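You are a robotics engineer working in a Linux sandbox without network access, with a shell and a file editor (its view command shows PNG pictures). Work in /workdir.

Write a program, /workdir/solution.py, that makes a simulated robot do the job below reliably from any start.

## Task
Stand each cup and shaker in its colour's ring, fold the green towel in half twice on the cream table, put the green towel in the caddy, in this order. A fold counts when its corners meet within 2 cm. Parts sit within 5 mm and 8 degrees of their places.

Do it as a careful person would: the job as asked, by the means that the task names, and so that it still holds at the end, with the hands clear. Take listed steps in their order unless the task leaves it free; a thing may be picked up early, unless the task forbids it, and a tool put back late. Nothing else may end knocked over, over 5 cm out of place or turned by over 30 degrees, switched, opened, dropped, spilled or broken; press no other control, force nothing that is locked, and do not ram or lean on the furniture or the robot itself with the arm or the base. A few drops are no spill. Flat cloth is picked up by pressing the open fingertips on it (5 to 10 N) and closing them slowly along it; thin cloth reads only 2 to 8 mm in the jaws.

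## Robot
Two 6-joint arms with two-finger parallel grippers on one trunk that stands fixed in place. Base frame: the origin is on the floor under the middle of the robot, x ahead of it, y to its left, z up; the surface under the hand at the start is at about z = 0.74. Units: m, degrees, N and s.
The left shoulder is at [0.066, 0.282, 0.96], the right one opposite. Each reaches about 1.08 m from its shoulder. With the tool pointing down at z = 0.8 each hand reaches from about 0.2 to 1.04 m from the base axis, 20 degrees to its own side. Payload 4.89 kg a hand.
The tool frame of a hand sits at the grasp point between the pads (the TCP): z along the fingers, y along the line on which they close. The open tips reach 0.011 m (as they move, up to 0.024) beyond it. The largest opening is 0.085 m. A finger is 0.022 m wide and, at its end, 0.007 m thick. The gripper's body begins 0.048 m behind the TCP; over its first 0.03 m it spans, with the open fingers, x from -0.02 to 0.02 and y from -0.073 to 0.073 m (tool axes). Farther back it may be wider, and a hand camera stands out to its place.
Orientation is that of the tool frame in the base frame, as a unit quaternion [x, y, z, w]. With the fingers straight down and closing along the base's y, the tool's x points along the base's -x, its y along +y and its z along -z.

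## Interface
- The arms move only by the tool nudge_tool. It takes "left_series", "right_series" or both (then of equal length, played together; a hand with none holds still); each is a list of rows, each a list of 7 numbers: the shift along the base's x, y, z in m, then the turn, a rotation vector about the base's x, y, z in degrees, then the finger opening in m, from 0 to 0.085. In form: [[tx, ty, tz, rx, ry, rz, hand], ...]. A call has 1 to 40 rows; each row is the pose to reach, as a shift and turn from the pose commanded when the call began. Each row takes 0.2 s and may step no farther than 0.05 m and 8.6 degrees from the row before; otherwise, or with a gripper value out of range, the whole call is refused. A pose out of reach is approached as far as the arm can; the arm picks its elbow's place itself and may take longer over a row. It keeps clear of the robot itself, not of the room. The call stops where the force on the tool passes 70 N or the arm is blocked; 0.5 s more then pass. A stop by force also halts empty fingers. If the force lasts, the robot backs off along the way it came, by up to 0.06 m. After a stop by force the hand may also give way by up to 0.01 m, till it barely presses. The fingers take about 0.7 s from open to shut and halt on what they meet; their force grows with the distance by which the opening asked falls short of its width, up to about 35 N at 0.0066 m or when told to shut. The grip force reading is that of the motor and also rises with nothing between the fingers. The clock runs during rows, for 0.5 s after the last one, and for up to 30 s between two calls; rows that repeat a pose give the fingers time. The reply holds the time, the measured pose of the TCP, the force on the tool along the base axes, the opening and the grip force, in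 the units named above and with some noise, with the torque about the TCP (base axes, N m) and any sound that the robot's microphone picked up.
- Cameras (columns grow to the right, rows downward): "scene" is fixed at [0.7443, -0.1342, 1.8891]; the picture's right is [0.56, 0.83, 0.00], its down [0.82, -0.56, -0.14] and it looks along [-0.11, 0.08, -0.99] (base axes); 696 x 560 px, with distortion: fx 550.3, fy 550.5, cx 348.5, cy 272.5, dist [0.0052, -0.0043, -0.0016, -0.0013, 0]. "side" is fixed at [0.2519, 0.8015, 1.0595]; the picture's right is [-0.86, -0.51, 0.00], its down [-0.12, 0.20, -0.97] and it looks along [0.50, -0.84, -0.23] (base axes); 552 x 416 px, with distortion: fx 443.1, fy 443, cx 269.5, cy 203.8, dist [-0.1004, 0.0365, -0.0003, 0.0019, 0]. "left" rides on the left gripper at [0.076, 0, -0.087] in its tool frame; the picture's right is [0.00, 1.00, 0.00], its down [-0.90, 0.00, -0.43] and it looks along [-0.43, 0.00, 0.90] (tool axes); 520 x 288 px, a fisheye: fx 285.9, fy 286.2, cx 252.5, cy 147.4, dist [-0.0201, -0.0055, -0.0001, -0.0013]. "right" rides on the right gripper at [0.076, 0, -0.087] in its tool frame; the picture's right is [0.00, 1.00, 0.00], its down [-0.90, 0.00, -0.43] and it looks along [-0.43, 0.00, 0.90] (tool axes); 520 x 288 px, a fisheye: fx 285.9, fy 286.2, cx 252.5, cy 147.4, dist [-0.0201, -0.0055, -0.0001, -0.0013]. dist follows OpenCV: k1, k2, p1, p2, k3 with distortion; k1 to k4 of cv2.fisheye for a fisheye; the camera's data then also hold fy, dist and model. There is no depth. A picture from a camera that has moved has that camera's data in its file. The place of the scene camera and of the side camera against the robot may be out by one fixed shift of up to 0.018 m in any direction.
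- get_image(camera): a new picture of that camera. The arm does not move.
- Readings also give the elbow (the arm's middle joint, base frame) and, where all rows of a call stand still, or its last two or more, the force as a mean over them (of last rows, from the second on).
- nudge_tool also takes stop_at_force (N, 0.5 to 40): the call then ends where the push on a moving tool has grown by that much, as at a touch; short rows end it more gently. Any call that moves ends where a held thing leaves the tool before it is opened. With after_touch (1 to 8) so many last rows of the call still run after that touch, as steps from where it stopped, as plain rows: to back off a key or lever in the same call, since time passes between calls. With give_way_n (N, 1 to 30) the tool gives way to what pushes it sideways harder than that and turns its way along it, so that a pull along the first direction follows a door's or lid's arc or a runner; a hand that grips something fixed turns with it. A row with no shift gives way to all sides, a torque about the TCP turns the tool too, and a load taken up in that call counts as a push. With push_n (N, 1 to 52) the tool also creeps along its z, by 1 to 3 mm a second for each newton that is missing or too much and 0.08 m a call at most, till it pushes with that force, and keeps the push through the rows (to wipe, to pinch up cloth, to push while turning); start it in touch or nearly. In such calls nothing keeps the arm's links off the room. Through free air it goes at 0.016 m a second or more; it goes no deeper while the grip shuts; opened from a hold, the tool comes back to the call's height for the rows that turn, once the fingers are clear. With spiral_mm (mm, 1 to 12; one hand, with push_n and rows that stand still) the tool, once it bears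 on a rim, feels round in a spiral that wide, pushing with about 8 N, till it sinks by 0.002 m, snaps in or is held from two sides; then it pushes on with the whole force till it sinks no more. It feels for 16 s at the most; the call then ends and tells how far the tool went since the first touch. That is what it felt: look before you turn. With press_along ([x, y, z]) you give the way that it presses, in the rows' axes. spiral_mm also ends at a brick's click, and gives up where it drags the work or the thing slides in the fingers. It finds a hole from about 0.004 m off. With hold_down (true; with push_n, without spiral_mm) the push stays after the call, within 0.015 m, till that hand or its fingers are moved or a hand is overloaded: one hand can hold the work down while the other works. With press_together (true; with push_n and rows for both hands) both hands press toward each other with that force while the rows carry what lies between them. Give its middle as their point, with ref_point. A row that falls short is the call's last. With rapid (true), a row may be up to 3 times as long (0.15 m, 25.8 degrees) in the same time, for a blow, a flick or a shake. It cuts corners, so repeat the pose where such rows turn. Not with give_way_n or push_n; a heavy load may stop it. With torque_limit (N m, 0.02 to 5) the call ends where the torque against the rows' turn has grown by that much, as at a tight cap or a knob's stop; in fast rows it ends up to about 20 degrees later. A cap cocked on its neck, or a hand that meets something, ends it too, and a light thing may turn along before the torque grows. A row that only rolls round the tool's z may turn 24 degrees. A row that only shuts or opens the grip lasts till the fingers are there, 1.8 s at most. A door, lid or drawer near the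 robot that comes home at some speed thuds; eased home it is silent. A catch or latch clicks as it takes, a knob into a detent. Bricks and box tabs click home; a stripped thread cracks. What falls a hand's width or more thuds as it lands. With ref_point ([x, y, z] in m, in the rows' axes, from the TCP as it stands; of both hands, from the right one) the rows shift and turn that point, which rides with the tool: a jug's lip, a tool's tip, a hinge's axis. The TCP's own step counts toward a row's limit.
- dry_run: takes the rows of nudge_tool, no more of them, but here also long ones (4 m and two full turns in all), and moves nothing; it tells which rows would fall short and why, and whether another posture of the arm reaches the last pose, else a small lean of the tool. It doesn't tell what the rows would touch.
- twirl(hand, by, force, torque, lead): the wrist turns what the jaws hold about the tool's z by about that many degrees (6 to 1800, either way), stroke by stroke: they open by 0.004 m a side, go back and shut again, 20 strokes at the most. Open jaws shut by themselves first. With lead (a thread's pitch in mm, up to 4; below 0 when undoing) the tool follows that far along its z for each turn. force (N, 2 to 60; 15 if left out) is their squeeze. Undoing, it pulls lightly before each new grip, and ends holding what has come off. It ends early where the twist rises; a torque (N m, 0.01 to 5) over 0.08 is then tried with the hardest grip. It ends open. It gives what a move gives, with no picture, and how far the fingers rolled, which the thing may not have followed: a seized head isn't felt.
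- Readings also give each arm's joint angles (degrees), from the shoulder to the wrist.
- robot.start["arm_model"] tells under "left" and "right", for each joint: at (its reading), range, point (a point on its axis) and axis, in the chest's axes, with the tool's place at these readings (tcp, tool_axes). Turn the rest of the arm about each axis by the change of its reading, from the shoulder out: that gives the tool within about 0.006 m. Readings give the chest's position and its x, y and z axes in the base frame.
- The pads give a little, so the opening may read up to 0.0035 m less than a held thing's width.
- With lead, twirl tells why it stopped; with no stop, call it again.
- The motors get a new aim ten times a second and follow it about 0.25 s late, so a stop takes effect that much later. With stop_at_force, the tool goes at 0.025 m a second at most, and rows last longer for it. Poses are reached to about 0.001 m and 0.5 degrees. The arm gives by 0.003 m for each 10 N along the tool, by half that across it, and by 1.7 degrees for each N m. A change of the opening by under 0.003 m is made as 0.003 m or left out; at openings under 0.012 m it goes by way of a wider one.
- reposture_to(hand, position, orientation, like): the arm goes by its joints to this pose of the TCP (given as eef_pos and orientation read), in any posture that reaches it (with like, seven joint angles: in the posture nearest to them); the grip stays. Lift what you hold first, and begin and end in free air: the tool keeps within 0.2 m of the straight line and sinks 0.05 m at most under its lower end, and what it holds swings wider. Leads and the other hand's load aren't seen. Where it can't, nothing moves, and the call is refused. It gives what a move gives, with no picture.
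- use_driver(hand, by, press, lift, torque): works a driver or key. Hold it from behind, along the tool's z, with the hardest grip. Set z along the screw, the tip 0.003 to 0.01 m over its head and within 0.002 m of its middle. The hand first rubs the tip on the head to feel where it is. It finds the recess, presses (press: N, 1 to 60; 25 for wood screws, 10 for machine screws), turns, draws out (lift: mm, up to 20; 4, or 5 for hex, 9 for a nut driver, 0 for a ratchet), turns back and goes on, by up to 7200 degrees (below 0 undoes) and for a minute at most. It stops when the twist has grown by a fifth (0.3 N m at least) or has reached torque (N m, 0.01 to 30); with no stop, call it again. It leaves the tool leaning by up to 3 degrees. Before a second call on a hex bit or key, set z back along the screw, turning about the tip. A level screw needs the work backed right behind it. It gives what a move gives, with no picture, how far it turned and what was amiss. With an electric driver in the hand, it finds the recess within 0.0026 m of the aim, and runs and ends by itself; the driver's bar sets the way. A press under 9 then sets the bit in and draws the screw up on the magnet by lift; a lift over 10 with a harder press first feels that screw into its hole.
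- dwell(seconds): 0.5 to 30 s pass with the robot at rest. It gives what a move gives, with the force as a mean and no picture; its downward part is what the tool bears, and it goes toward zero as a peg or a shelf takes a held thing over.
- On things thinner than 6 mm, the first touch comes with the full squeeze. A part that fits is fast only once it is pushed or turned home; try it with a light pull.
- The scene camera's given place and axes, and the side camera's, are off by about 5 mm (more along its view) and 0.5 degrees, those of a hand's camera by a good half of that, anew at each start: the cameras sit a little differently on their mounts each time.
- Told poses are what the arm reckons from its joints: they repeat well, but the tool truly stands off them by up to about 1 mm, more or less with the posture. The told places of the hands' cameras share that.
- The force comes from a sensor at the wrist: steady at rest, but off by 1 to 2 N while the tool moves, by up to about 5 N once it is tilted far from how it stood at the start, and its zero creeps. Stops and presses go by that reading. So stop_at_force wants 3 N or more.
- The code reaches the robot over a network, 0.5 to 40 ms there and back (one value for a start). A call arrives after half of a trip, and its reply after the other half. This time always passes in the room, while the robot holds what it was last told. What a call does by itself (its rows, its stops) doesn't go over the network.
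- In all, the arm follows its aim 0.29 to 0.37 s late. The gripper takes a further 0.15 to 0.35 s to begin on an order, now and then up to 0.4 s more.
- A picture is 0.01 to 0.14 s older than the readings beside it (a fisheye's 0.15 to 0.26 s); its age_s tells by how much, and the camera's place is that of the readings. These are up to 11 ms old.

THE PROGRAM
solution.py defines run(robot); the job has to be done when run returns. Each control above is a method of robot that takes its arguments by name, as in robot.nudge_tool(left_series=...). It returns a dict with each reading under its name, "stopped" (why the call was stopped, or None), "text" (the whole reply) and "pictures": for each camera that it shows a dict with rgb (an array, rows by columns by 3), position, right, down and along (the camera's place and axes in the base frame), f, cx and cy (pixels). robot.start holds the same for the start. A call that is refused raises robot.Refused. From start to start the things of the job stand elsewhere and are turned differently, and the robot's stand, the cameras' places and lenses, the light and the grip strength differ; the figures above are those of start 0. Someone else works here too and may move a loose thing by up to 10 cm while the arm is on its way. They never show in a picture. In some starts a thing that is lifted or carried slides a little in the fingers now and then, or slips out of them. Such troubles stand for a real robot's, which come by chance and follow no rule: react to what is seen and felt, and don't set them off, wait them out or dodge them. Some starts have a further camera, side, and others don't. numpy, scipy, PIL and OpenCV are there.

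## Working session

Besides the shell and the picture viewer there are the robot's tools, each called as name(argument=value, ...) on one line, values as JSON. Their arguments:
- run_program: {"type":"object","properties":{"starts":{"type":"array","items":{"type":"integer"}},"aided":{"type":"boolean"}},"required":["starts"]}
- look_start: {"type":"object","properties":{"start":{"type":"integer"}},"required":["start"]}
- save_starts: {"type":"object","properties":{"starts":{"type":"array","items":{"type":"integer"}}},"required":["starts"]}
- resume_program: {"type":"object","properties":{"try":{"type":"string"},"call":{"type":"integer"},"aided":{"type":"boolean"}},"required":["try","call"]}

Start 0 reads:
t: 0.0
left_eef_pos: [0.6535, 0.3111, 1.0322]
left_orientation: [0.0, 1.0, 0.0, 0.0]
left_force: [0.0, 0.0, 0.0]
left_moment: [0.0, 0.0, 0.0]
left_width: 0.0853
left_finger_force: 0.0
left_joint angles: [-2.4, 14.8, 0.0, 89.5, 104.3, 90.0, -2.4]
left_elbow: [0.169, 0.4178, 1.3711]
right_eef_pos: [0.5512, -0.2289, 1.0026]
right_orientation: [0.001, 1.0, 0.0, 0.0]
right_force: [0.0, 0.0, 0.0]
right_moment: [0.0, 0.0, 0.0]
right_width: 0.0853
right_finger_force: 0.0
right_joint angles: [6.5, 5.8, 0.0, 104.9, 110.7, 90.0, 6.6]
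right_elbow: [0.102, -0.408, 1.3829]
chest position: [-0.0, -0.0, 0.96]
chest axes: [[1.0, 0.0, 0.0], [0.0, 1.0, 0.0], [0.0, 0.0, 1.0]]
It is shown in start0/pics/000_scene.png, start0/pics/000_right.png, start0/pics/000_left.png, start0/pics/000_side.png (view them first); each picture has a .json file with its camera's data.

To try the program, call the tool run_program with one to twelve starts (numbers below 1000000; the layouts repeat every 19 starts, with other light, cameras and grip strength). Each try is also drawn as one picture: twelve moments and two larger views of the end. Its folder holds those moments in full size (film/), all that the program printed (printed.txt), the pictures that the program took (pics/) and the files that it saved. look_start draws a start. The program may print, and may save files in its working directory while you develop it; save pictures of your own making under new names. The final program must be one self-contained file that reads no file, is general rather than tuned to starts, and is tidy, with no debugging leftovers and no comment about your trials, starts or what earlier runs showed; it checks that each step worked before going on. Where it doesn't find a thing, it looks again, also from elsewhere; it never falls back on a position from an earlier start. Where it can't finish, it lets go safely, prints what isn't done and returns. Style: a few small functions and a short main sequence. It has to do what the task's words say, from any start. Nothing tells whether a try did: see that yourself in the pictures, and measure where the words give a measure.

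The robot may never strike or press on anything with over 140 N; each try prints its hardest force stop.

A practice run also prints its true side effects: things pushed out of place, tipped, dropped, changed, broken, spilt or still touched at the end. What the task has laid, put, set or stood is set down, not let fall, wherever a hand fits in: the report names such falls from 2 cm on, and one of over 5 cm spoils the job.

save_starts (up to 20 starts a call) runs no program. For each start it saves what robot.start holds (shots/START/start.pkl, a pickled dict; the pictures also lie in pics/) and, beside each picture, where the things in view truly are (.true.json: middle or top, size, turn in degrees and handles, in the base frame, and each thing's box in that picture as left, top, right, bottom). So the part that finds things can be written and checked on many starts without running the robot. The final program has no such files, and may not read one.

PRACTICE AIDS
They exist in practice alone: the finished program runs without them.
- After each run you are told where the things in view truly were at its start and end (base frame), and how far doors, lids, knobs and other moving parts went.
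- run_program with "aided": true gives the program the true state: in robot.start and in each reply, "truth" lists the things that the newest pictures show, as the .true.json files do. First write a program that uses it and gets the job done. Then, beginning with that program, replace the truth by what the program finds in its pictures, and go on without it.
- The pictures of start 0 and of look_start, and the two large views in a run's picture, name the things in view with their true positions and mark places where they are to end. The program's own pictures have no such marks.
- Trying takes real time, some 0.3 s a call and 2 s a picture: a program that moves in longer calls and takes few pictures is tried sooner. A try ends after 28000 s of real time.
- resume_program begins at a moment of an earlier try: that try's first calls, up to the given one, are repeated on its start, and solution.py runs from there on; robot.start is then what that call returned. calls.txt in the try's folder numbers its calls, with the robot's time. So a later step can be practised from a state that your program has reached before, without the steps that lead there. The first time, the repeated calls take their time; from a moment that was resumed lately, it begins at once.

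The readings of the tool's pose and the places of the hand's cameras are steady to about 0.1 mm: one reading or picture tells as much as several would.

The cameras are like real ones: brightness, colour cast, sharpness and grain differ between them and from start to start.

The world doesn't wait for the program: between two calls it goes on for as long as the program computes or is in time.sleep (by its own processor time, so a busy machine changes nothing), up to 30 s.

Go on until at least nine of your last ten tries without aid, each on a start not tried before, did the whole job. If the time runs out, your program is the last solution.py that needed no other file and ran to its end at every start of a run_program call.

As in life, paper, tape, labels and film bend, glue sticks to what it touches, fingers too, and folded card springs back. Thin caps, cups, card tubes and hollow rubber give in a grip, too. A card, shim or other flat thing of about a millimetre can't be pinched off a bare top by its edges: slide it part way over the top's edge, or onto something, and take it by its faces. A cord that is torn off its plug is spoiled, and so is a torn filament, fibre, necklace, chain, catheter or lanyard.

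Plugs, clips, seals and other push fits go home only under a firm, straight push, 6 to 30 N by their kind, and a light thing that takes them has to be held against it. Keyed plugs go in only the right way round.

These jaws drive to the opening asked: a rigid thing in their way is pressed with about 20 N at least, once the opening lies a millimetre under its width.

```bash
cd /workdir; ls -laR . | head -60; cat start0/pics/*.json; nproc; free -g; python3 -c "import cv2, numpy, scipy; print(cv2.__version__, numpy.__version__, scipy.__version__)"; python3 --version; pip list 2>/dev/null
```

```text
.:
total 16
drwxr-xr-x  4 agent agent 4096 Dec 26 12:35 .
drwxr-xr-x 22 root  root  4096 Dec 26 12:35 ..
drwxr-xr-x  2 agent agent 4096 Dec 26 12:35 pics
drwxr-xr-x  3 agent agent 4096 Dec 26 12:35 start0

./pics:
total 8
drwxr-xr-x 2 agent agent 4096 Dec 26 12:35 .
drwxr-xr-x 4 agent agent 4096 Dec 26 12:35 ..

./start0:
total 12
drwxr-xr-x 3 agent agent 4096 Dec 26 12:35 .
drwxr-xr-x 4 agent agent 4096 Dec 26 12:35 ..
drwxr-xr-x 2 agent agent 4096 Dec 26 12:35 pics

./start0/pics:
total 1284
drwxr-xr-x 2 agent agent   4096 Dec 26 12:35 .
drwxr-xr-x 3 agent agent   4096 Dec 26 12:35 ..
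-rw-r--r-- 1 agent agent    275 Jan  1  1970 000_left.json
-rw-r--r-- 1 agent agent 225166 Jan  1  1970 000_left.png
-rw-r--r-- 1 agent agent    276 Jan  1  1970 000_right.json
-rw-r--r-- 1 agent agent 218710 Jan  1  1970 000_right.png
-rw-r--r-- 1 agent agent    277 Jan  1  1970 000_scene.json
-rw-r--r-- 1 agent agent 502378 Jan  1  1970 000_scene.png
-rw-r--r-- 1 agent agent    278 Jan  1  1970 000_side.json
-rw-r--r-- 1 agent agent 338090 Jan  1  1970 000_side.png
{"position": [0.5775, 0.3099, 1.1187], "right": [-0.0005, 1.0, -0.001], "down": [0.9031, 0.0009, 0.4294], "along": [0.4294, -0.0007, -0.9031], "f": 285.9, "cx": 252.5, "cy": 147.4, "fy": 286.2, "dist": [-0.0201, -0.0055, -0.0001, -0.0013], "model": "fisheye", "age_s": 0.198}{"position": [0.4758, -0.2295, 1.0896], "right": [0.001, 1.0, -0.0012], "down": [0.9029, -0.0005, 0.4299], "along": [0.4299, -0.0015, -0.9029], "f": 285.9, "cx": 252.5, "cy": 147.4, "fy": 286.2, "dist": [-0.0201, -0.0055, -0.0001, -0.0013], "model": "fisheye", "age_s": 0.182}{"position": [0.7443, -0.1342, 1.8891], "right": [0.562, 0.8272, 0.0], "down": [0.8194, -0.5567, -0.1365], "along": [-0.1129, 0.0767, -0.9906], "f": 550.3, "cx": 348.5, "cy": 272.5, "fy": 550.5, "dist": [0.0052, -0.0043, -0.0016, -0.0013, 0], "model": "radial", "age_s": 0.051}{"position": [0.2519, 0.8015, 1.0595], "right": [-0.8594, -0.5113, 0.0], "down": [-0.1172, 0.1969, -0.9734], "along": [0.4977, -0.8365, -0.2292], "f": 443.1, "cx": 269.5, "cy": 203.8, "fy": 443.0, "dist": [-0.1004, 0.0365, -0.0003, 0.0019, 0], "model": "radial", "age_s": 0.021}2
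               total        used        free      shared  buff/cache   available
Mem:               3           0           3           0           0           3
Swap:              0           0           0
4.12.0 2.3.5 1.16.1
Python 3.13.15
```

View /workdir/start0/pics/000_scene.png

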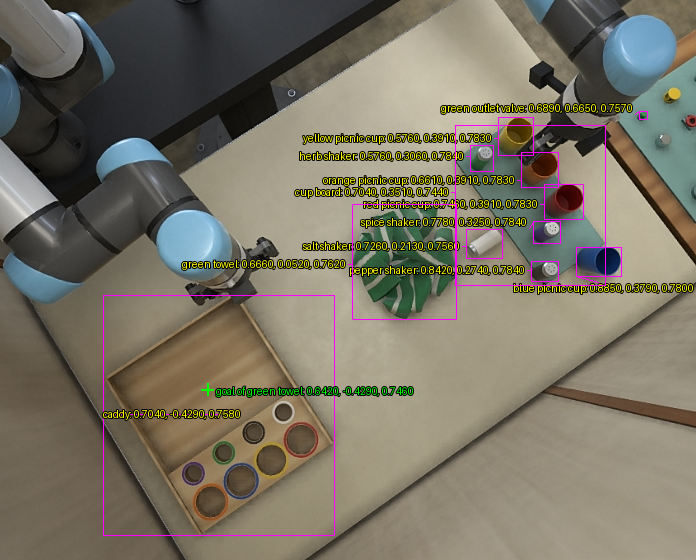

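View /workdir/start0/pics/000_right.png

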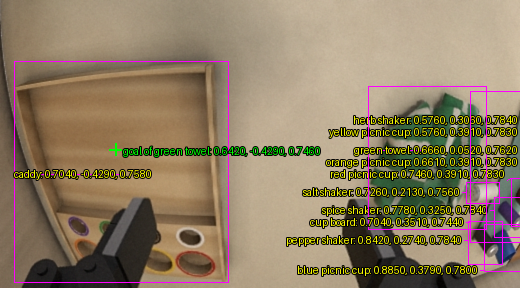

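View /workdir/start0/pics/000_left.png

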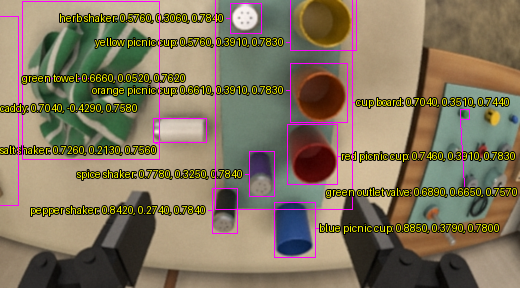

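View /workdir/start0/pics/000_side.png

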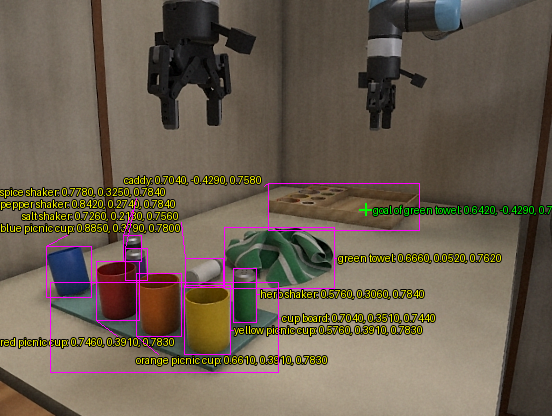

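save_starts(starts=[0,1,2,3,4,5,6,7,8,9,10,11,12,13,14,15,16,17,18])

```text
shots/0: start.pkl, pics/000_scene.true.json, pics/000_right.true.json, pics/000_left.true.json, pics/000_side.true.json
shots/1: start.pkl, pics/000_scene.true.json, pics/000_right.true.json, pics/000_left.true.json, pics/000_side.true.json
shots/2: start.pkl, pics/000_scene.true.json, pics/000_right.true.json, pics/000_left.true.json, pics/000_side.true.json
shots/3: start.pkl, pics/000_scene.true.json, pics/000_right.true.json, pics/000_left.true.json, pics/000_side.true.json
shots/4: start.pkl, pics/000_scene.true.json, pics/000_right.true.json, pics/000_left.true.json, pics/000_side.true.json
shots/5: start.pkl, pics/000_scene.true.json, pics/000_right.true.json, pics/000_left.true.json, pics/000_side.true.json
shots/6: start.pkl, pics/000_scene.true.json, pics/000_right.true.json, pics/000_left.true.json, pics/000_side.true.json
shots/7: start.pkl, pics/000_scene.true.json, pics/000_right.true.json, pics/000_left.true.json, pics/000_side.true.json
shots/8: start.pkl, pics/000_scene.true.json, pics/000_right.true.json, pics/000_left.true.json, pics/000_side.true.json
shots/9: start.pkl, pics/000_scene.true.json, pics/000_right.true.json, pics/000_left.true.json, pics/000_side.true.json
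shots/10: start.pkl, pics/000_scene.true.json, pics/000_right.true.json, pics/000_left.true.json, pics/000_side.true.json
shots/11: start.pkl, pics/000_scene.true.json, pics/000_right.true.json, pics/000_left.true.json, pics/000_side.true.json
shots/12: start.pkl, pics/000_scene.true.json, pics/000_right.true.json, pics/000_left.true.json, pics/000_side.true.json
shots/13: start.pkl, pics/000_scene.true.json, pics/000_right.true.json, pics/000_left.true.json, pics/000_side.true.json
shots/14: start.pkl, pics/000_scene.true.json, pics/000_right.true.json, pics/000_left.true.json, pics/000_side.true.json
shots/15: start.pkl, pics/000_scene.true.json, pics/000_right.true.json, pics/000_left.true.json, pics/000_side.true.json
shots/16: start.pkl, pics/000_scene.true.json, pics/000_right.true.json, pics/000_left.true.json, pics/000_side.true.json
shots/17: start.pkl, pics/000_scene.true.json, pics/000_right.true.json, pics/000_left.true.json, pics/000_side.true.json
shots/18: start.pkl, pics/000_scene.true.json, pics/000_right.true.json, pics/000_left.true.json, pics/000_side.true.json
```

```bash
cd /workdir; ls -R shots/0; cat shots/0/pics/000_scene.true.json; echo; python3 -c "
import pickle
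s=pickle.load(open('shots/0/start.pkl','rb'))
for k,v in s.items():
    if k=='pictures':
        for c,p in v.items(): print(c,{a:(b if a!='rgb' else b.shape) for a,b in p.items()})
    else: print(k,repr(v))
"
```

```text
shots/0:
pics
start.pkl

shots/0/pics:
000_left.json
000_left.png
000_left.true.json
000_right.json
000_right.png
000_right.true.json
000_scene.json
000_scene.png
000_scene.true.json
000_side.json
000_side.png
000_side.true.json
{"time_s": 0.0, "things": [{"name": "red picnic cup", "centre": [0.746, 0.391, 0.783], "size": [0.057, 0.056, 0.07], "yaw": -90.0, "tilt": 0, "foot_top_z": [0.748, 0.818], "box": [544, 184, 583, 219]}, {"name": "yellow picnic cup", "centre": [0.576, 0.391, 0.783], "size": [0.057, 0.056, 0.07], "yaw": -90.0, "tilt": 0, "foot_top_z": [0.748, 0.818], "box": [498, 117, 533, 155]}, {"name": "blue picnic cup", "centre": [0.885, 0.379, 0.78], "size": [0.057, 0.056, 0.07], "yaw": 60.0, "tilt": 14, "foot_top_z": [0.737, 0.824], "box": [576, 247, 621, 276]}, {"name": "orange picnic cup", "centre": [0.661, 0.391, 0.783], "size": [0.057, 0.056, 0.07], "yaw": -90.0, "tilt": 0, "foot_top_z": [0.748, 0.818], "box": [521, 152, 558, 187]}, {"name": "salt shaker", "centre": [0.726, 0.213, 0.756], "size": [0.032, 0.032, 0.072], "yaw": -1.0, "tilt": 90, "foot_top_z": [0.733, 0.778], "box": [466, 229, 502, 258]}, {"name": "pepper shaker", "centre": [0.842, 0.274, 0.784], "size": [0.032, 0.032, 0.072], "yaw": 76.0, "tilt": 0, "foot_top_z": [0.748, 0.82], "box": [531, 261, 558, 281]}, {"name": "herb shaker", "centre": [0.576, 0.306, 0.784], "size": [0.032, 0.032, 0.072], "yaw": -90.0, "tilt": 0, "foot_top_z": [0.748, 0.82], "box": [470, 145, 493, 171]}, {"name": "spice shaker", "centre": [0.778, 0.325, 0.784], "size": [0.032, 0.032, 0.072], "yaw":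 13.0, "tilt": 0, "foot_top_z": [0.748, 0.82], "box": [533, 221, 560, 243]}, {"name": "green towel", "centre": [0.666, 0.052, 0.762], "corners": [[0.562, 0.011, 0.753], [0.753, -0.022, 0.742], [0.751, 0.119, 0.763], [0.605, 0.182, 0.741]], "top_z": 0.814, "own_corners": [[0.666, 0.12, 0.741], [0.765, -0.012, 0.743], [0.693, 0.018, 0.794], [0.605, 0.182, 0.741]], "lies_open": 0.24, "box": [352, 204, 456, 319]}, {"name": "cream table", "top": [0.639, -0.039, 0.74], "size": [1.2, 0.8], "yaw": 90.0}, {"name": "caddy", "top": [0.642, -0.429, 0.746], "size": [0.298, 0.224], "yaw": -90.0}, {"name": "cup board", "centre": [0.704, 0.351, 0.744], "size": [0.16, 0.33, 0.008], "yaw": -90.0, "tilt": 0, "foot_top_z": [0.74, 0.748], "box": [455, 125, 605, 285]}, {"name": "caddy", "centre": [0.704, -0.429, 0.758], "size": [0.31, 0.36, 0.036], "yaw": -90.0, "tilt": 0, "foot_top_z": [0.74, 0.776], "box": [103, 295, 334, 535]}, {"name": "green outlet valve", "centre": [0.689, 0.665, 0.757], "size": [0.013, 0.013, 0.018], "yaw": -90.0, "tilt": 0, "foot_top_z": [0.748, 0.766], "box": [639, 111, 647, 119]}]}
stopped None
text 't: 0.0\nleft_eef_pos: [0.6535, 0.3111, 1.0322]\nleft_orientation: [0.0, 1.0, 0.0, 0.0]\nleft_force: [0.0, 0.0, 0.0]\nleft_moment: [0.0, 0.0, 0.0]\nleft_width: 0.0853\nleft_finger_force: 0.0\nleft_joint angles: [-2.4, 14.8, 0.0, 89.5, 104.3, 90.0, -2.4]\nleft_elbow: [0.169, 0.4178, 1.3711]\nright_eef_pos: [0.5512, -0.2289, 1.0026]\nright_orientation: [0.001, 1.0, 0.0, 0.0]\nright_force: [0.0, 0.0, 0.0]\nright_moment: [0.0, 0.0, 0.0]\nright_width: 0.0853\nright_finger_force: 0.0\nright_joint angles: [6.5, 5.8, 0.0, 104.9, 110.7, 90.0, 6.6]\nright_elbow: [0.102, -0.408, 1.3829]\nchest position: [-0.0, -0.0, 0.96]\nchest axes: [[1.0, 0.0, 0.0], [0.0, 1.0, 0.0], [0.0, 0.0, 1.0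]]'
t 0.0
left_eef_pos [0.6535, 0.3111, 1.0322]
left_orientation [0.0, 1.0, 0.0, 0.0]
left_force [0.0, 0.0, 0.0]
left_moment [0.0, 0.0, 0.0]
left_width 0.0853
left_finger_force 0.0
left_joint angles [-2.4, 14.8, 0.0, 89.5, 104.3, 90.0, -2.4]
left_elbow [0.169, 0.4178, 1.3711]
right_eef_pos [0.5512, -0.2289, 1.0026]
right_orientation [0.001, 1.0, 0.0, 0.0]
right_force [0.0, 0.0, 0.0]
right_moment [0.0, 0.0, 0.0]
right_width 0.0853
right_finger_force 0.0
right_joint angles [6.5, 5.8, 0.0, 104.9, 110.7, 90.0, 6.6]
right_elbow [0.102, -0.408, 1.3829]
chest position [-0.0, -0.0, 0.96]
chest axes [[1.0, 0.0, 0.0], [0.0, 1.0, 0.0], [0.0, 0.0, 1.0]]
scene {'position': array([ 0.7443, -0.1342,  1.8891]), 'right': array([0.562 , 0.8272, 0.    ]), 'down': array([ 0.8194, -0.5567, -0.1365]), 'along': array([-0.1129,  0.0767, -0.9906]), 'f': 550.3, 'cx': 348.5, 'cy': 272.5, 'fy': 550.5, 'dist': array([ 0.0052, -0.0043, -0.0016, -0.0013,  0.    ]), 'model': 'radial', 'age_s': 0.051, 'rgb': (560, 696, 3)}
right {'position': array([ 0.4758, -0.2295,  1.0896]), 'right': array([ 0.001 ,  1.    , -0.0012]), 'down': array([ 9.029e-01, -5.000e-04,  4.299e-01]), 'along': array([ 0.4299, -0.0015, -0.9029]), 'f': 285.9, 'cx': 252.5, 'cy': 147.4, 'fy': 286.2, 'dist': array([-0.0201, -0.0055, -0.0001, -0.0013]), 'model': 'fisheye', 'age_s': 0.182, 'rgb': (288, 520, 3)}
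left {'position': array([0.5775, 0.3099, 1.1187]), 'right': array([-5.e-04,  1.e+00, -1.e-03]), 'down': array([9.031e-01, 9.000e-04, 4.294e-01]), 'along': array([ 4.294e-01, -7.000e-04, -9.031e-01]), 'f': 285.9, 'cx': 252.5, 'cy': 147.4, 'fy': 286.2, 'dist': array([-0.0201, -0.0055, -0.0001, -0.0013]), 'model': 'fisheye', 'age_s': 0.198, 'rgb': (288, 520, 3)}
side {'position': array([0.2519, 0.8015, 1.0595]), 'right': array([-0.8594, -0.5113,  0.    ]), 'down': array([-0.1172,  0.1969, -0.9734]), 'along': array([ 0.4977, -0.8365, -0.2292]), 'f': 443.1, 'cx': 269.5, 'cy': 203.8, 'fy': 443.0, 'dist': array([-0.1004,  0.0365, -0.0003,  0.0019,  0.    ]), 'model': 'radial', 'age_s': 0.021, 'rgb': (416, 552, 3)}
arm_model {'left': {'at': [-2.43, 14.77, 0.0, 89.48, 104.25, 90.01, -2.4], 'range': [[-170.0, 170.0], [-95.0, 112.0], [0.0, 0.0], [2.0, 164.0], [-66.0, 273.0], [-170.0, 170.0], [-175.0, 175.0]], 'point': [[0.06, 0.42, 0.0], [0.0659, 0.2821, 0.0], [0.0659, 0.2821, 0.0], [0.1686, 0.4176, 0.411], [0.5482, 0.4337, 0.3145], [0.5536, 0.3068, 0.3145], [0.6535, 0.3111, 0.2145]], 'axis': [[0.0, 0.0, -1.0], [-0.0424, 0.9991, 0.0], [0.0, 0.0, 0.0], [-0.0424, 0.9991, 0.0], [0.0424, -0.9991, 0.0], [0.9991, 0.0424, 0.0], [0.0, -0.0001, 1.0]], 'slides': [False, False, False, False, False, False, False], 'tcp': [0.6535, 0.3111, 0.0724], 'tool_axes': [[-1.0, -0.0005, 0.0], [-0.0005, 1.0, 0.0001], [0.0, 0.0001, -1.0]]}, 'right': {'at': [6.54, 5.77, 0.0, 104.87, 110.68, 90.0, 6.6], 'range': [[-170.0, 170.0], [-95.0, 112.0], [0.0, 0.0], [2.0, 164.0], [-66.0, 273.0], [-170.0, 170.0], [-175.0, 175.0]], 'point': [[0.06, -0.42, 0.0], [0.0443, -0.2829, 0.0], [0.0443, -0.2829, 0.0], [0.1017, -0.4082, 0.4228], [0.4661, -0.3664, 0.2847], [0.4517, -0.2402, 0.2847], [0.5511, -0.2288, 0.1847]], 'axis':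 [[0.0, 0.0, 1.0], [-0.1139, 0.9935, 0.0], [0.0, 0.0, 0.0], [-0.1139, 0.9935, 0.0], [0.1139, -0.9935, 0.0], [-0.9935, -0.1139, -0.0006], [0.0006, 0.0, -1.0]], 'slides': [False, False, False, False, False, False, False], 'tcp': [0.5512, -0.2288, 0.0427], 'tool_axes': [[-1.0, 0.001, -0.0006], [0.001, 1.0, 0.0], [0.0006, 0.0, -1.0]]}}
```

```bash
cd /workdir; python3 -c "
import json,pickle
for i in range(19):
    s=pickle.load(open(f'shots/{i}/start.pkl','rb'))
    print('=====',i,list(s['pictures']),s['left_eef_pos'],s['right_eef_pos'],s['chest position'], s['pictures']['scene']['position'], s['pictures']['scene']['rgb'].shape, s['pictures']['scene']['f'])
    seen=set()
    for c in s['pictures']:
        for t in json.load(open(f'shots/{i}/pics/000_{c}.true.json'))['things']:
            k=(t['name'],'top' in t)
            if k in seen: continue
            seen.add(k)
            t.pop('box',0)
            print('  ',t.pop('name'),' '.join(str(v) for v in t.values()))
" > truth.txt; head -150 truth.txt
```

```text
===== 0 ['scene', 'right', 'left', 'side'] [0.6535, 0.3111, 1.0322] [0.5512, -0.2289, 1.0026] [-0.0, -0.0, 0.96] [ 0.7443 -0.1342  1.8891] (560, 696, 3) 550.3
   red picnic cup [0.746, 0.391, 0.783] [0.057, 0.056, 0.07] -90.0 0 [0.748, 0.818]
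   yellow picnic cup [0.576, 0.391, 0.783] [0.057, 0.056, 0.07] -90.0 0 [0.748, 0.818]
   blue picnic cup [0.885, 0.379, 0.78] [0.057, 0.056, 0.07] 60.0 14 [0.737, 0.824]
   orange picnic cup [0.661, 0.391, 0.783] [0.057, 0.056, 0.07] -90.0 0 [0.748, 0.818]
   salt shaker [0.726, 0.213, 0.756] [0.032, 0.032, 0.072] -1.0 90 [0.733, 0.778]
   pepper shaker [0.842, 0.274, 0.784] [0.032, 0.032, 0.072] 76.0 0 [0.748, 0.82]
   herb shaker [0.576, 0.306, 0.784] [0.032, 0.032, 0.072] -90.0 0 [0.748, 0.82]
   spice shaker [0.778, 0.325, 0.784] [0.032, 0.032, 0.072] 13.0 0 [0.748, 0.82]
   green towel [0.666, 0.052, 0.762] [[0.562, 0.011, 0.753], [0.753, -0.022, 0.742], [0.751, 0.119, 0.763], [0.605, 0.182, 0.741]] 0.814 [[0.666, 0.12, 0.741], [0.765, -0.012, 0.743], [0.693, 0.018, 0.794], [0.605, 0.182, 0.741]] 0.24
   cream table [0.639, -0.039, 0.74] [1.2, 0.8] 90.0
   caddy [0.642, -0.429, 0.746] [0.298, 0.224] -90.0
   cup board [0.704, 0.351, 0.744] [0.16, 0.33, 0.008] -90.0 0 [0.74, 0.748]
   caddy [0.704, -0.429, 0.758] [0.31, 0.36, 0.036] -90.0 0 [0.74, 0.776]
   green outlet valve [0.689, 0.665, 0.757] [0.013, 0.013, 0.018] -90.0 0 [0.748, 0.766]
===== 1 ['scene', 'right', 'left', 'side'] [0.5612, 0.2867, 1.0546] [0.6446, -0.2314, 1.0768] [-0.0002, 0.0002, 0.96] [0.7977 0.0718 1.8717] (560, 696, 3) 580.3
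   red picnic cup [0.777, 0.386, 0.783] [0.057, 0.056, 0.07] -91.0 0 [0.748, 0.818]
   yellow picnic cup [0.607, 0.389, 0.783] [0.057, 0.056, 0.07] -91.0 0 [0.748, 0.818]
   blue picnic cup [0.862, 0.384, 0.783] [0.057, 0.056, 0.07] -91.0 0 [0.748, 0.818]
   orange picnic cup [0.698, 0.363, 0.783] [0.057, 0.056, 0.07] 80.0 0 [0.748, 0.818]
   salt shaker [0.691, 0.303, 0.784] [0.032, 0.032, 0.072] -91.0 0 [0.748, 0.82]
   pepper shaker [0.864, 0.27, 0.784] [0.032, 0.032, 0.072] -142.0 0 [0.748, 0.82]
   herb shaker [0.632, 0.297, 0.784] [0.032, 0.032, 0.072] -155.0 0 [0.748, 0.82]
   spice shaker [0.796, 0.312, 0.784] [0.032, 0.032, 0.072] 156.0 0 [0.748, 0.82]
   green towel [0.699, -0.051, 0.763] [[0.602, -0.11, 0.747], [0.79, -0.123, 0.742], [0.785, 0.006, 0.77], [0.62, 0.071, 0.742]] 0.817 [[0.741, 0.027, 0.741], [0.79, -0.123, 0.742], [0.714, -0.108, 0.81], [0.62, 0.071, 0.742]] 0.24
   cream table [0.639, -0.039, 0.74] [1.2, 0.8] 90.0
   caddy [0.642, -0.429, 0.746] [0.298, 0.224] -90.0
   cup board [0.734, 0.347, 0.744] [0.16, 0.33, 0.008] -91.0 0 [0.74, 0.748]
   caddy [0.704, -0.429, 0.758] [0.31, 0.36, 0.036] -90.0 0 [0.74, 0.776]
===== 2 ['scene', 'right', 'left', 'side'] [0.6097, 0.2806, 0.9967] [0.5284, -0.1874, 1.0008] [-0.0001, -0.0, 0.9598] [ 0.7392 -0.4947  1.8477] (560, 696, 3) 469.7
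   red picnic cup [0.702, 0.319, 0.783] [0.057, 0.056, 0.07] -93.0 0 [0.748, 0.818]
   yellow picnic cup [0.532, 0.327, 0.783] [0.057, 0.056, 0.07] -93.0 0 [0.748, 0.818]
   blue picnic cup [0.773, 0.338, 0.783] [0.057, 0.056, 0.07] 85.0 0 [0.748, 0.818]
   orange picnic cup [0.617, 0.323, 0.783] [0.057, 0.056, 0.07] -93.0 0 [0.748, 0.818]
   salt shaker [0.582, 0.249, 0.784] [0.032, 0.032, 0.072] -10.0 0 [0.748, 0.82]
   pepper shaker [0.787, 0.21, 0.784] [0.032, 0.032, 0.072] 5.0 0 [0.748, 0.82]
   herb shaker [0.528, 0.242, 0.784] [0.032, 0.032, 0.072] -93.0 0 [0.748, 0.82]
   spice shaker [0.721, 0.255, 0.784] [0.032, 0.032, 0.072] 70.0 0 [0.748, 0.82]
   green towel [0.665, -0.093, 0.762] [[0.543, -0.112, 0.748], [0.719, -0.191, 0.741], [0.765, -0.046, 0.775], [0.618, 0.039, 0.747]] 0.817 [[0.695, -0.024, 0.741], [0.749, -0.178, 0.744], [0.688, -0.137, 0.783], [0.649, 0.045, 0.741]] 0.25
   cream table [0.589, -0.139, 0.74] [1.2, 0.8] 90.0
   caddy [0.592, -0.529, 0.746] [0.298, 0.224] -90.0
   cup board [0.658, 0.281, 0.744] [0.16, 0.33, 0.008] -93.0 0 [0.74, 0.748]
   green outlet valve [0.639, 0.565, 0.757] [0.013, 0.013, 0.018] -90.0 0 [0.748, 0.766]
   chrome valve cover [0.709, 0.565, 0.759] [0.024, 0.024, 0.023] -90.0 0 [0.748, 0.771]
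   orange plunger [0.844, 0.565, 0.797] [0.027, 0.027, 0.098] -90.0 0 [0.748, 0.846]
   yellow ball cage [0.639, 0.645, 0.759] [0.026, 0.026, 0.022] -90.0 0 [0.748, 0.77]
===== 3 ['scene', 'right', 'left', 'side'] [0.5871, 0.1565, 0.997] [0.6148, -0.3593, 1.0076] [0.0001, 0.0, 0.96] [ 0.7801 -0.2224  1.9146] (560, 696, 3) 491.6
   red picnic cup [0.744, 0.344, 0.781] [0.057, 0.056, 0.07] 112.0 16 [0.737, 0.824]
   yellow picnic cup [0.576, 0.343, 0.781] [0.057, 0.056, 0.07] 170.0 17 [0.738, 0.824]
   blue picnic cup [0.864, 0.287, 0.783] [0.057, 0.056, 0.07] -81.0 0 [0.748, 0.818]
   orange picnic cup [0.661, 0.291, 0.783] [0.057, 0.056, 0.07] -90.0 0 [0.748, 0.818]
   salt shaker [0.627, 0.222, 0.784] [0.032, 0.032, 0.072] -13.0 0 [0.748, 0.82]
   pepper shaker [0.831, 0.206, 0.784] [0.032, 0.032, 0.072] -90.0 0 [0.748, 0.82]
   herb shaker [0.592, 0.115, 0.756] [0.032, 0.032, 0.072] 0.0 90 [0.737, 0.775]
   spice shaker [0.78, 0.112, 0.756] [0.032, 0.032, 0.072] -178.0 90 [0.733, 0.778]
   green towel [0.731, -0.136, 0.762] [[0.629, -0.169, 0.755], [0.782, -0.236, 0.754], [0.817, -0.076, 0.761], [0.697, -0.008, 0.741]] 0.815 [[0.741, -0.062, 0.746], [0.825, -0.203, 0.746], [0.761, -0.186, 0.793], [0.697, -0.008, 0.741]] 0.22
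   cream table [0.639, -0.139, 0.74] [1.2, 0.8] 90.0
   caddy [0.642, -0.529, 0.746] [0.298, 0.224] -90.0
   cup board [0.704, 0.251, 0.744] [0.16, 0.33, 0.008] -90.0 0 [0.74, 0.748]
   caddy [0.704, -0.529, 0.758] [0.31, 0.36, 0.036] -90.0 0 [0.74, 0.776]
===== 4 ['scene', 'right', 'left', 'side'] [0.5291, 0.1853, 1.0538] [0.6578, -0.4092, 1.0126] [0.0002, 0.0001, 0.96] [ 0.666  -0.2312  1.8966] (560, 696, 3) 464.1
   red picnic cup [0.746, 0.291, 0.783] [0.057, 0.056, 0.07] -90.0 0 [0.748, 0.818]
   yellow picnic cup [0.576, 0.291, 0.783] [0.057, 0.056, 0.07] -90.0 0 [0.748, 0.818]
   blue picnic cup [0.854, 0.274, 0.783] [0.057, 0.056, 0.07] -73.0 0 [0.748, 0.818]
   orange picnic cup [0.661, 0.291, 0.783] [0.057, 0.056, 0.07] -90.0 0 [0.748, 0.818]
   salt shaker [0.635, 0.118, 0.756] [0.032, 0.032, 0.072] 180.0 90 [0.733, 0.778]
   pepper shaker [0.863, 0.12, 0.756] [0.032, 0.032, 0.072] 0.0 90 [0.737, 0.775]
   herb shaker [0.535, 0.096, 0.776] [0.032, 0.032, 0.072] -54.0 0 [0.74, 0.812]
   spice shaker [0.7, 0.209, 0.784] [0.032, 0.032, 0.072] 36.0 0 [0.748, 0.82]
   green towel [0.712, -0.085, 0.762] [[0.578, -0.002, 0.741], [0.645, -0.173, 0.753], [0.819, -0.113, 0.742], [0.755, 0.014, 0.766]] 0.809 [[0.694, -0.012, 0.748], [0.825, -0.098, 0.743], [0.756, -0.181, 0.759], [0.578, -0.002, 0.741]] 0.24
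   cream table [0.639, -0.139, 0.74] [1.2, 0.8] 90.0
   caddy [0.642, -0.529, 0.746] [0.298, 0.224] -90.0
   caddy [0.704, -0.529, 0.758] [0.31, 0.36, 0.036] -90.0 0 [0.74, 0.776]
   cup board [0.704, 0.251, 0.744] [0.16, 0.33, 0.008] -90.0 0 [0.74, 0.748]
===== 5 ['scene', 'right', 'left', 'side'] [0.5774, 0.3823, 1.0297] [0.541, -0.1464, 1.0551] [-0.0001, 0.0, 0.96] [ 0.6049 -0.4434  1.8492] (560, 696, 3) 434.5
   red picnic cup [0.745, 0.447, 0.78] [0.057, 0.056, 0.07] -172.0 14 [0.738, 0.822]
   yellow picnic cup [0.621, 0.416, 0.783] [0.057, 0.056, 0.07] 117.0 0 [0.748, 0.818]
   blue picnic cup [0.842, 0.447, 0.78] [0.057, 0.056, 0.07] 84.0 14 [0.739, 0.822]
   orange picnic cup [0.731, 0.355, 0.783] [0.057, 0.056, 0.07] 177.0 0 [0.748, 0.818]
   salt shaker [0.798, 0.376, 0.784] [0.032, 0.032, 0.072] -165.0 0 [0.748, 0.82]
   pepper shaker [0.803, 0.211, 0.756] [0.032, 0.032, 0.072] 1.0 90 [0.734, 0.778]
   herb shaker [0.482, 0.288, 0.756] [0.032, 0.032, 0.072] -90.0 90 [0.733, 0.778]
   spice shaker [0.737, 0.225, 0.756] [0.032, 0.032, 0.072] 2.0 90 [0.737, 0.775]
   green towel [0.708, -0.006, 0.759] [[0.62, -0.085, 0.759], [0.788, -0.076, 0.757], [0.772, 0.085, 0.769], [0.621, 0.097, 0.742]] 0.806 [[0.734, 0.066, 0.741], [0.815, -0.035, 0.745], [0.74, -0.05, 0.791], [0.621, 0.097, 0.742]] 0.24
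   cream table [0.639, -0.039, 0.74] [1.2, 0.8] 90.0
   caddy [0.642, -0.429, 0.746] [0.298, 0.224] -90.0
   cup board [0.704, 0.351, 0.744] [0.16, 0.33, 0.008] -90.0 0 [0.74, 0.748]
   green outlet valve [0.689, 0.665, 0.757] [0.013, 0.013, 0.018] -90.0 0 [0.748, 0.766]
   chrome valve cover [0.759, 0.665, 0.759] [0.024, 0.024, 0.023] -90.0 0 [0.748, 0.771]
===== 6 ['scene', 'right', 'left', 'side'] [0.4068, 0.5801, 1.1283] [0.5182, -0.3402, 1.0042] [0.0, 0.0001, 0.96] [0.4491 0.844  1.5957] (560, 696, 3) 731.0
   red picnic cup [0.752, 0.282, 0.783] [0.057, 0.056, 0.07] 172.0 0 [0.748, 0.818]
   yellow picnic cup [0.597, 0.222, 0.783] [0.057, 0.056, 0.07] -82.0 0 [0.748, 0.818]
   blue picnic cup [0.849, 0.259, 0.783] [0.057, 0.056, 0.07] -82.0 0 [0.748, 0.818]
   orange picnic cup [0.681, 0.234, 0.783] [0.057, 0.056, 0.07] -82.0 0 [0.748, 0.818]
   salt shaker [0.72, 0.123, 0.784] [0.032, 0.032, 0.072] 34.0 0 [0.748, 0.82]
   pepper shaker [0.877, 0.199, 0.784] [0.032, 0.032, 0.072] 68.0 0 [0.748, 0.82]
   herb shaker [0.78, 0.209, 0.784] [0.032, 0.032, 0.072] -1.0 0 [0.748, 0.82]
   spice shaker [0.812, 0.161, 0.784] [0.032, 0.032, 0.072] -55.0 0 [0.748, 0.82]
   green towel [0.725, -0.101, 0.762] [[0.611, -0.065, 0.747], [0.733, -0.205, 0.75], [0.817, -0.159, 0.741], [0.705, 0.039, 0.741]] 0.816 [[0.782, -0.037, 0.741], [0.8, -0.18, 0.745], [0.739, -0.14, 0.799], [0.705, 0.039, 0.741]] 0.24
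   cream table [0.639, -0.189, 0.74] [1.2, 0.8] 90.0
   caddy [0.642, -0.579, 0.746] [0.298, 0.224] -90.0
   caddy [0.704, -0.579, 0.758] [0.31, 0.36, 0.036] -90.0 0 [0.74, 0.776]
===== 7 ['scene', 'right', 'left', 'side'] [0.5235, 0.3176, 1.0748] [0.5412, -0.1462, 1.0197] [0.0001, -0.0001, 0.9599] [0.7527 0.1377 1.9043] (560, 696, 3) 579.6
   red picnic cup [0.701, 0.466, 0.783] [0.057, 0.056, 0.07] 30.0 0 [0.748, 0.818]
   yellow picnic cup [0.526, 0.441, 0.783] [0.057, 0.056, 0.07] -90.0 0 [0.748, 0.818]
   blue picnic cup [0.831, 0.431, 0.781] [0.057, 0.056, 0.07] 49.0 17 [0.736, 0.826]
   orange picnic cup [0.612, 0.495, 0.78] [0.057, 0.056, 0.07] -111.0 15 [0.737, 0.824]
   salt shaker [0.686, 0.332, 0.784] [0.032, 0.032, 0.072] -58.0 0 [0.748, 0.82]
   pepper shaker [0.775, 0.266, 0.756] [0.032, 0.032, 0.072] 180.0 90 [0.737, 0.775]
   herb shaker [0.544, 0.374, 0.784] [0.032, 0.032, 0.072] -179.0 0 [0.748, 0.82]
   spice shaker [0.694, 0.39, 0.784] [0.032, 0.032, 0.072] -166.0 0 [0.748, 0.82]
   green towel [0.692, 0.011, 0.76] [[0.589, -0.052, 0.758], [0.777, -0.065, 0.741], [0.77, 0.073, 0.771], [0.614, 0.132, 0.741]] 0.807 [[0.713, 0.078, 0.746], [0.797, -0.039, 0.744], [0.724, -0.025, 0.786], [0.614, 0.132, 0.741]] 0.26
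   cream table [0.589, 0.011, 0.74] [1.2, 0.8] 90.0
   caddy [0.592, -0.379, 0.746] [0.298, 0.224] -90.0
   cup board [0.654, 0.401, 0.744] [0.16, 0.33, 0.008] -90.0 0 [0.74, 0.748]
   caddy [0.654, -0.379, 0.758] [0.31, 0.36, 0.036] -90.0 0 [0.74, 0.776]
===== 8 ['scene', 'right', 'left', 'side'] [0.507, 0.2386, 1.0611] [0.5288, -0.1842, 1.0628] [0.0, -0.0001, 0.96] [0.903  0.0675 1.8836] (560, 696, 3) 582.1
   red picnic cup [0.793, 0.394, 0.783] [0.057, 0.056, 0.07] -7.0 0 [0.748, 0.818]
   yellow picnic cup [0.574, 0.413, 0.783] [0.057, 0.056, 0.07] -13.0 0 [0.748, 0.818]
   blue picnic cup [0.868, 0.376, 0.783] [0.057, 0.056, 0.07] -178.0 0 [0.748, 0.818]
   orange picnic cup [0.665, 0.443, 0.781] [0.057, 0.056, 0.07] 66.0 17 [0.737, 0.825]
   salt shaker [0.627, 0.296, 0.784] [0.032, 0.032, 0.072] 58.0 0 [0.748, 0.82]
   pepper shaker [0.831, 0.306, 0.784] [0.032, 0.032, 0.072] -90.0 0 [0.748, 0.82]
   herb shaker [0.576, 0.306, 0.784] [0.032, 0.032, 0.072] -90.0 0 [0.748, 0.82]
   spice shaker [0.759, 0.219, 0.756] [0.032, 0.032, 0.072] -1.0 90 [0.737, 0.775]
   green towel [0.685, -0.034, 0.762] [[0.571, -0.054, 0.749], [0.726, -0.135, 0.741], [0.769, 0.038, 0.76], [0.649, 0.121, 0.741]] 0.801 [[0.723, 0.029, 0.747], [0.756, -0.122, 0.742], [0.687, -0.1, 0.801], [0.649, 0.121, 0.741]] 0.24
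   cream table [0.639, -0.039, 0.74] [1.2, 0.8] 90.0
   caddy [0.642, -0.429, 0.746] [0.298, 0.224] -90.0
   cup board [0.704, 0.351, 0.744] [0.16, 0.33, 0.008] -90.0 0 [0.74, 0.748]
   caddy [0.704, -0.429, 0.758] [0.31, 0.36, 0.036] -90.0 0 [0.74, 0.776]
===== 9 ['scene', 'right', 'left', 'side'] [0.5501, 0.4277, 1.0557] [0.554, -0.0862, 1.0704] [-0.0001, 0.0, 0.9599] [0.6724 0.0613 1.9098] (560, 696, 3) 534.2
   red picnic cup [0.695, 0.433, 0.783] [0.057, 0.056, 0.07] -87.0 0 [0.748, 0.818]
   yellow picnic cup [0.525, 0.425, 0.783] [0.057, 0.056, 0.07] -87.0 0 [0.748, 0.818]
   blue picnic cup [0.829, 0.475, 0.781] [0.057, 0.056, 0.07] 171.0 17 [0.738, 0.824]
   orange picnic cup [0.603, 0.463, 0.783] [0.057, 0.056, 0.07] -147.0 0 [0.748, 0.818]
   salt shaker [0.583, 0.34, 0.784] [0.032, 0.032, 0.072] 91.0 0 [0.748, 0.82]
   pepper shaker [0.805, 0.372, 0.784] [0.032, 0.032, 0.072] -115.0 0 [0.748, 0.82]
   herb shaker [0.529, 0.34, 0.784] [0.032, 0.032, 0.072] -87.0 0 [0.748, 0.82]
   spice shaker [0.666, 0.344, 0.784] [0.032, 0.032, 0.072] 165.0 0 [0.748, 0.82]
   green towel [0.657, 0.007, 0.762] [[0.561, -0.064, 0.752], [0.752, -0.048, 0.741], [0.74, 0.071, 0.771], [0.544, 0.117, 0.741]] 0.803 [[0.661, 0.093, 0.741], [0.773, -0.023, 0.744], [0.706, -0.024, 0.791], [0.544, 0.117, 0.741]] 0.25
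   cream table [0.589, 0.011, 0.74] [1.2, 0.8] 90.0
   caddy [0.592, -0.379, 0.746] [0.298, 0.224] -90.0
   cup board [0.655, 0.391, 0.744] [0.16, 0.33, 0.008] -87.0 0 [0.74, 0.748]
   green outlet valve [0.639, 0.715, 0.757] [0.013, 0.013, 0.018] -90.0 0 [0.748, 0.766]
   chrome valve cover [0.709, 0.715, 0.759] [0.024, 0.024, 0.023] -90.0 0 [0.748, 0.771]
===== 10 ['scene', 'right', 'left', 'side'] [0.6752, 0.4372, 1.0593] [0.5362, -0.1627, 1.069] [0.0001, 0.0001, 0.96] [ 0.8226 -0.3102  1.838 ] (560, 696, 3) 539.1
   red picnic cup [0.695, 0.442, 0.783] [0.057, 0.056, 0.07] -90.0 0 [0.748, 0.818]
   yellow picnic cup [0.525, 0.441, 0.783] [0.057, 0.056, 0.07] -90.0 0 [0.748, 0.818]
   blue picnic cup [0.789, 0.471, 0.783] [0.057, 0.056, 0.07] -133.0 0 [0.748, 0.818]
   orange picnic cup [0.61, 0.441, 0.783] [0.057, 0.056, 0.07] -90.0 0 [0.748, 0.818]
```

```bash
cd /workdir; mkdir -p v; python3 -c "
import pickle,cv2,numpy as np
ims=[]
for i in range(19):
    s=pickle.load(open(f'shots/{i}/start.pkl','rb'))
    im=s['pictures']['scene']['rgb'][:,:,::-1].copy()
    im=cv2.resize(im,(696,560))
    cv2.putText(im,str(i),(10,30),0,1,(0,255,255),2)
    ims.append(im)
ims.append(ims[0]*0)
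for k in range(5):
    a=ims[4*k:4*k+4]
    cv2.imwrite(f'v/m{k}.png',np.vstack([np.hstack(a[:2]),np.hstack(a[2:])]))
"
```

```text
(no output)
```

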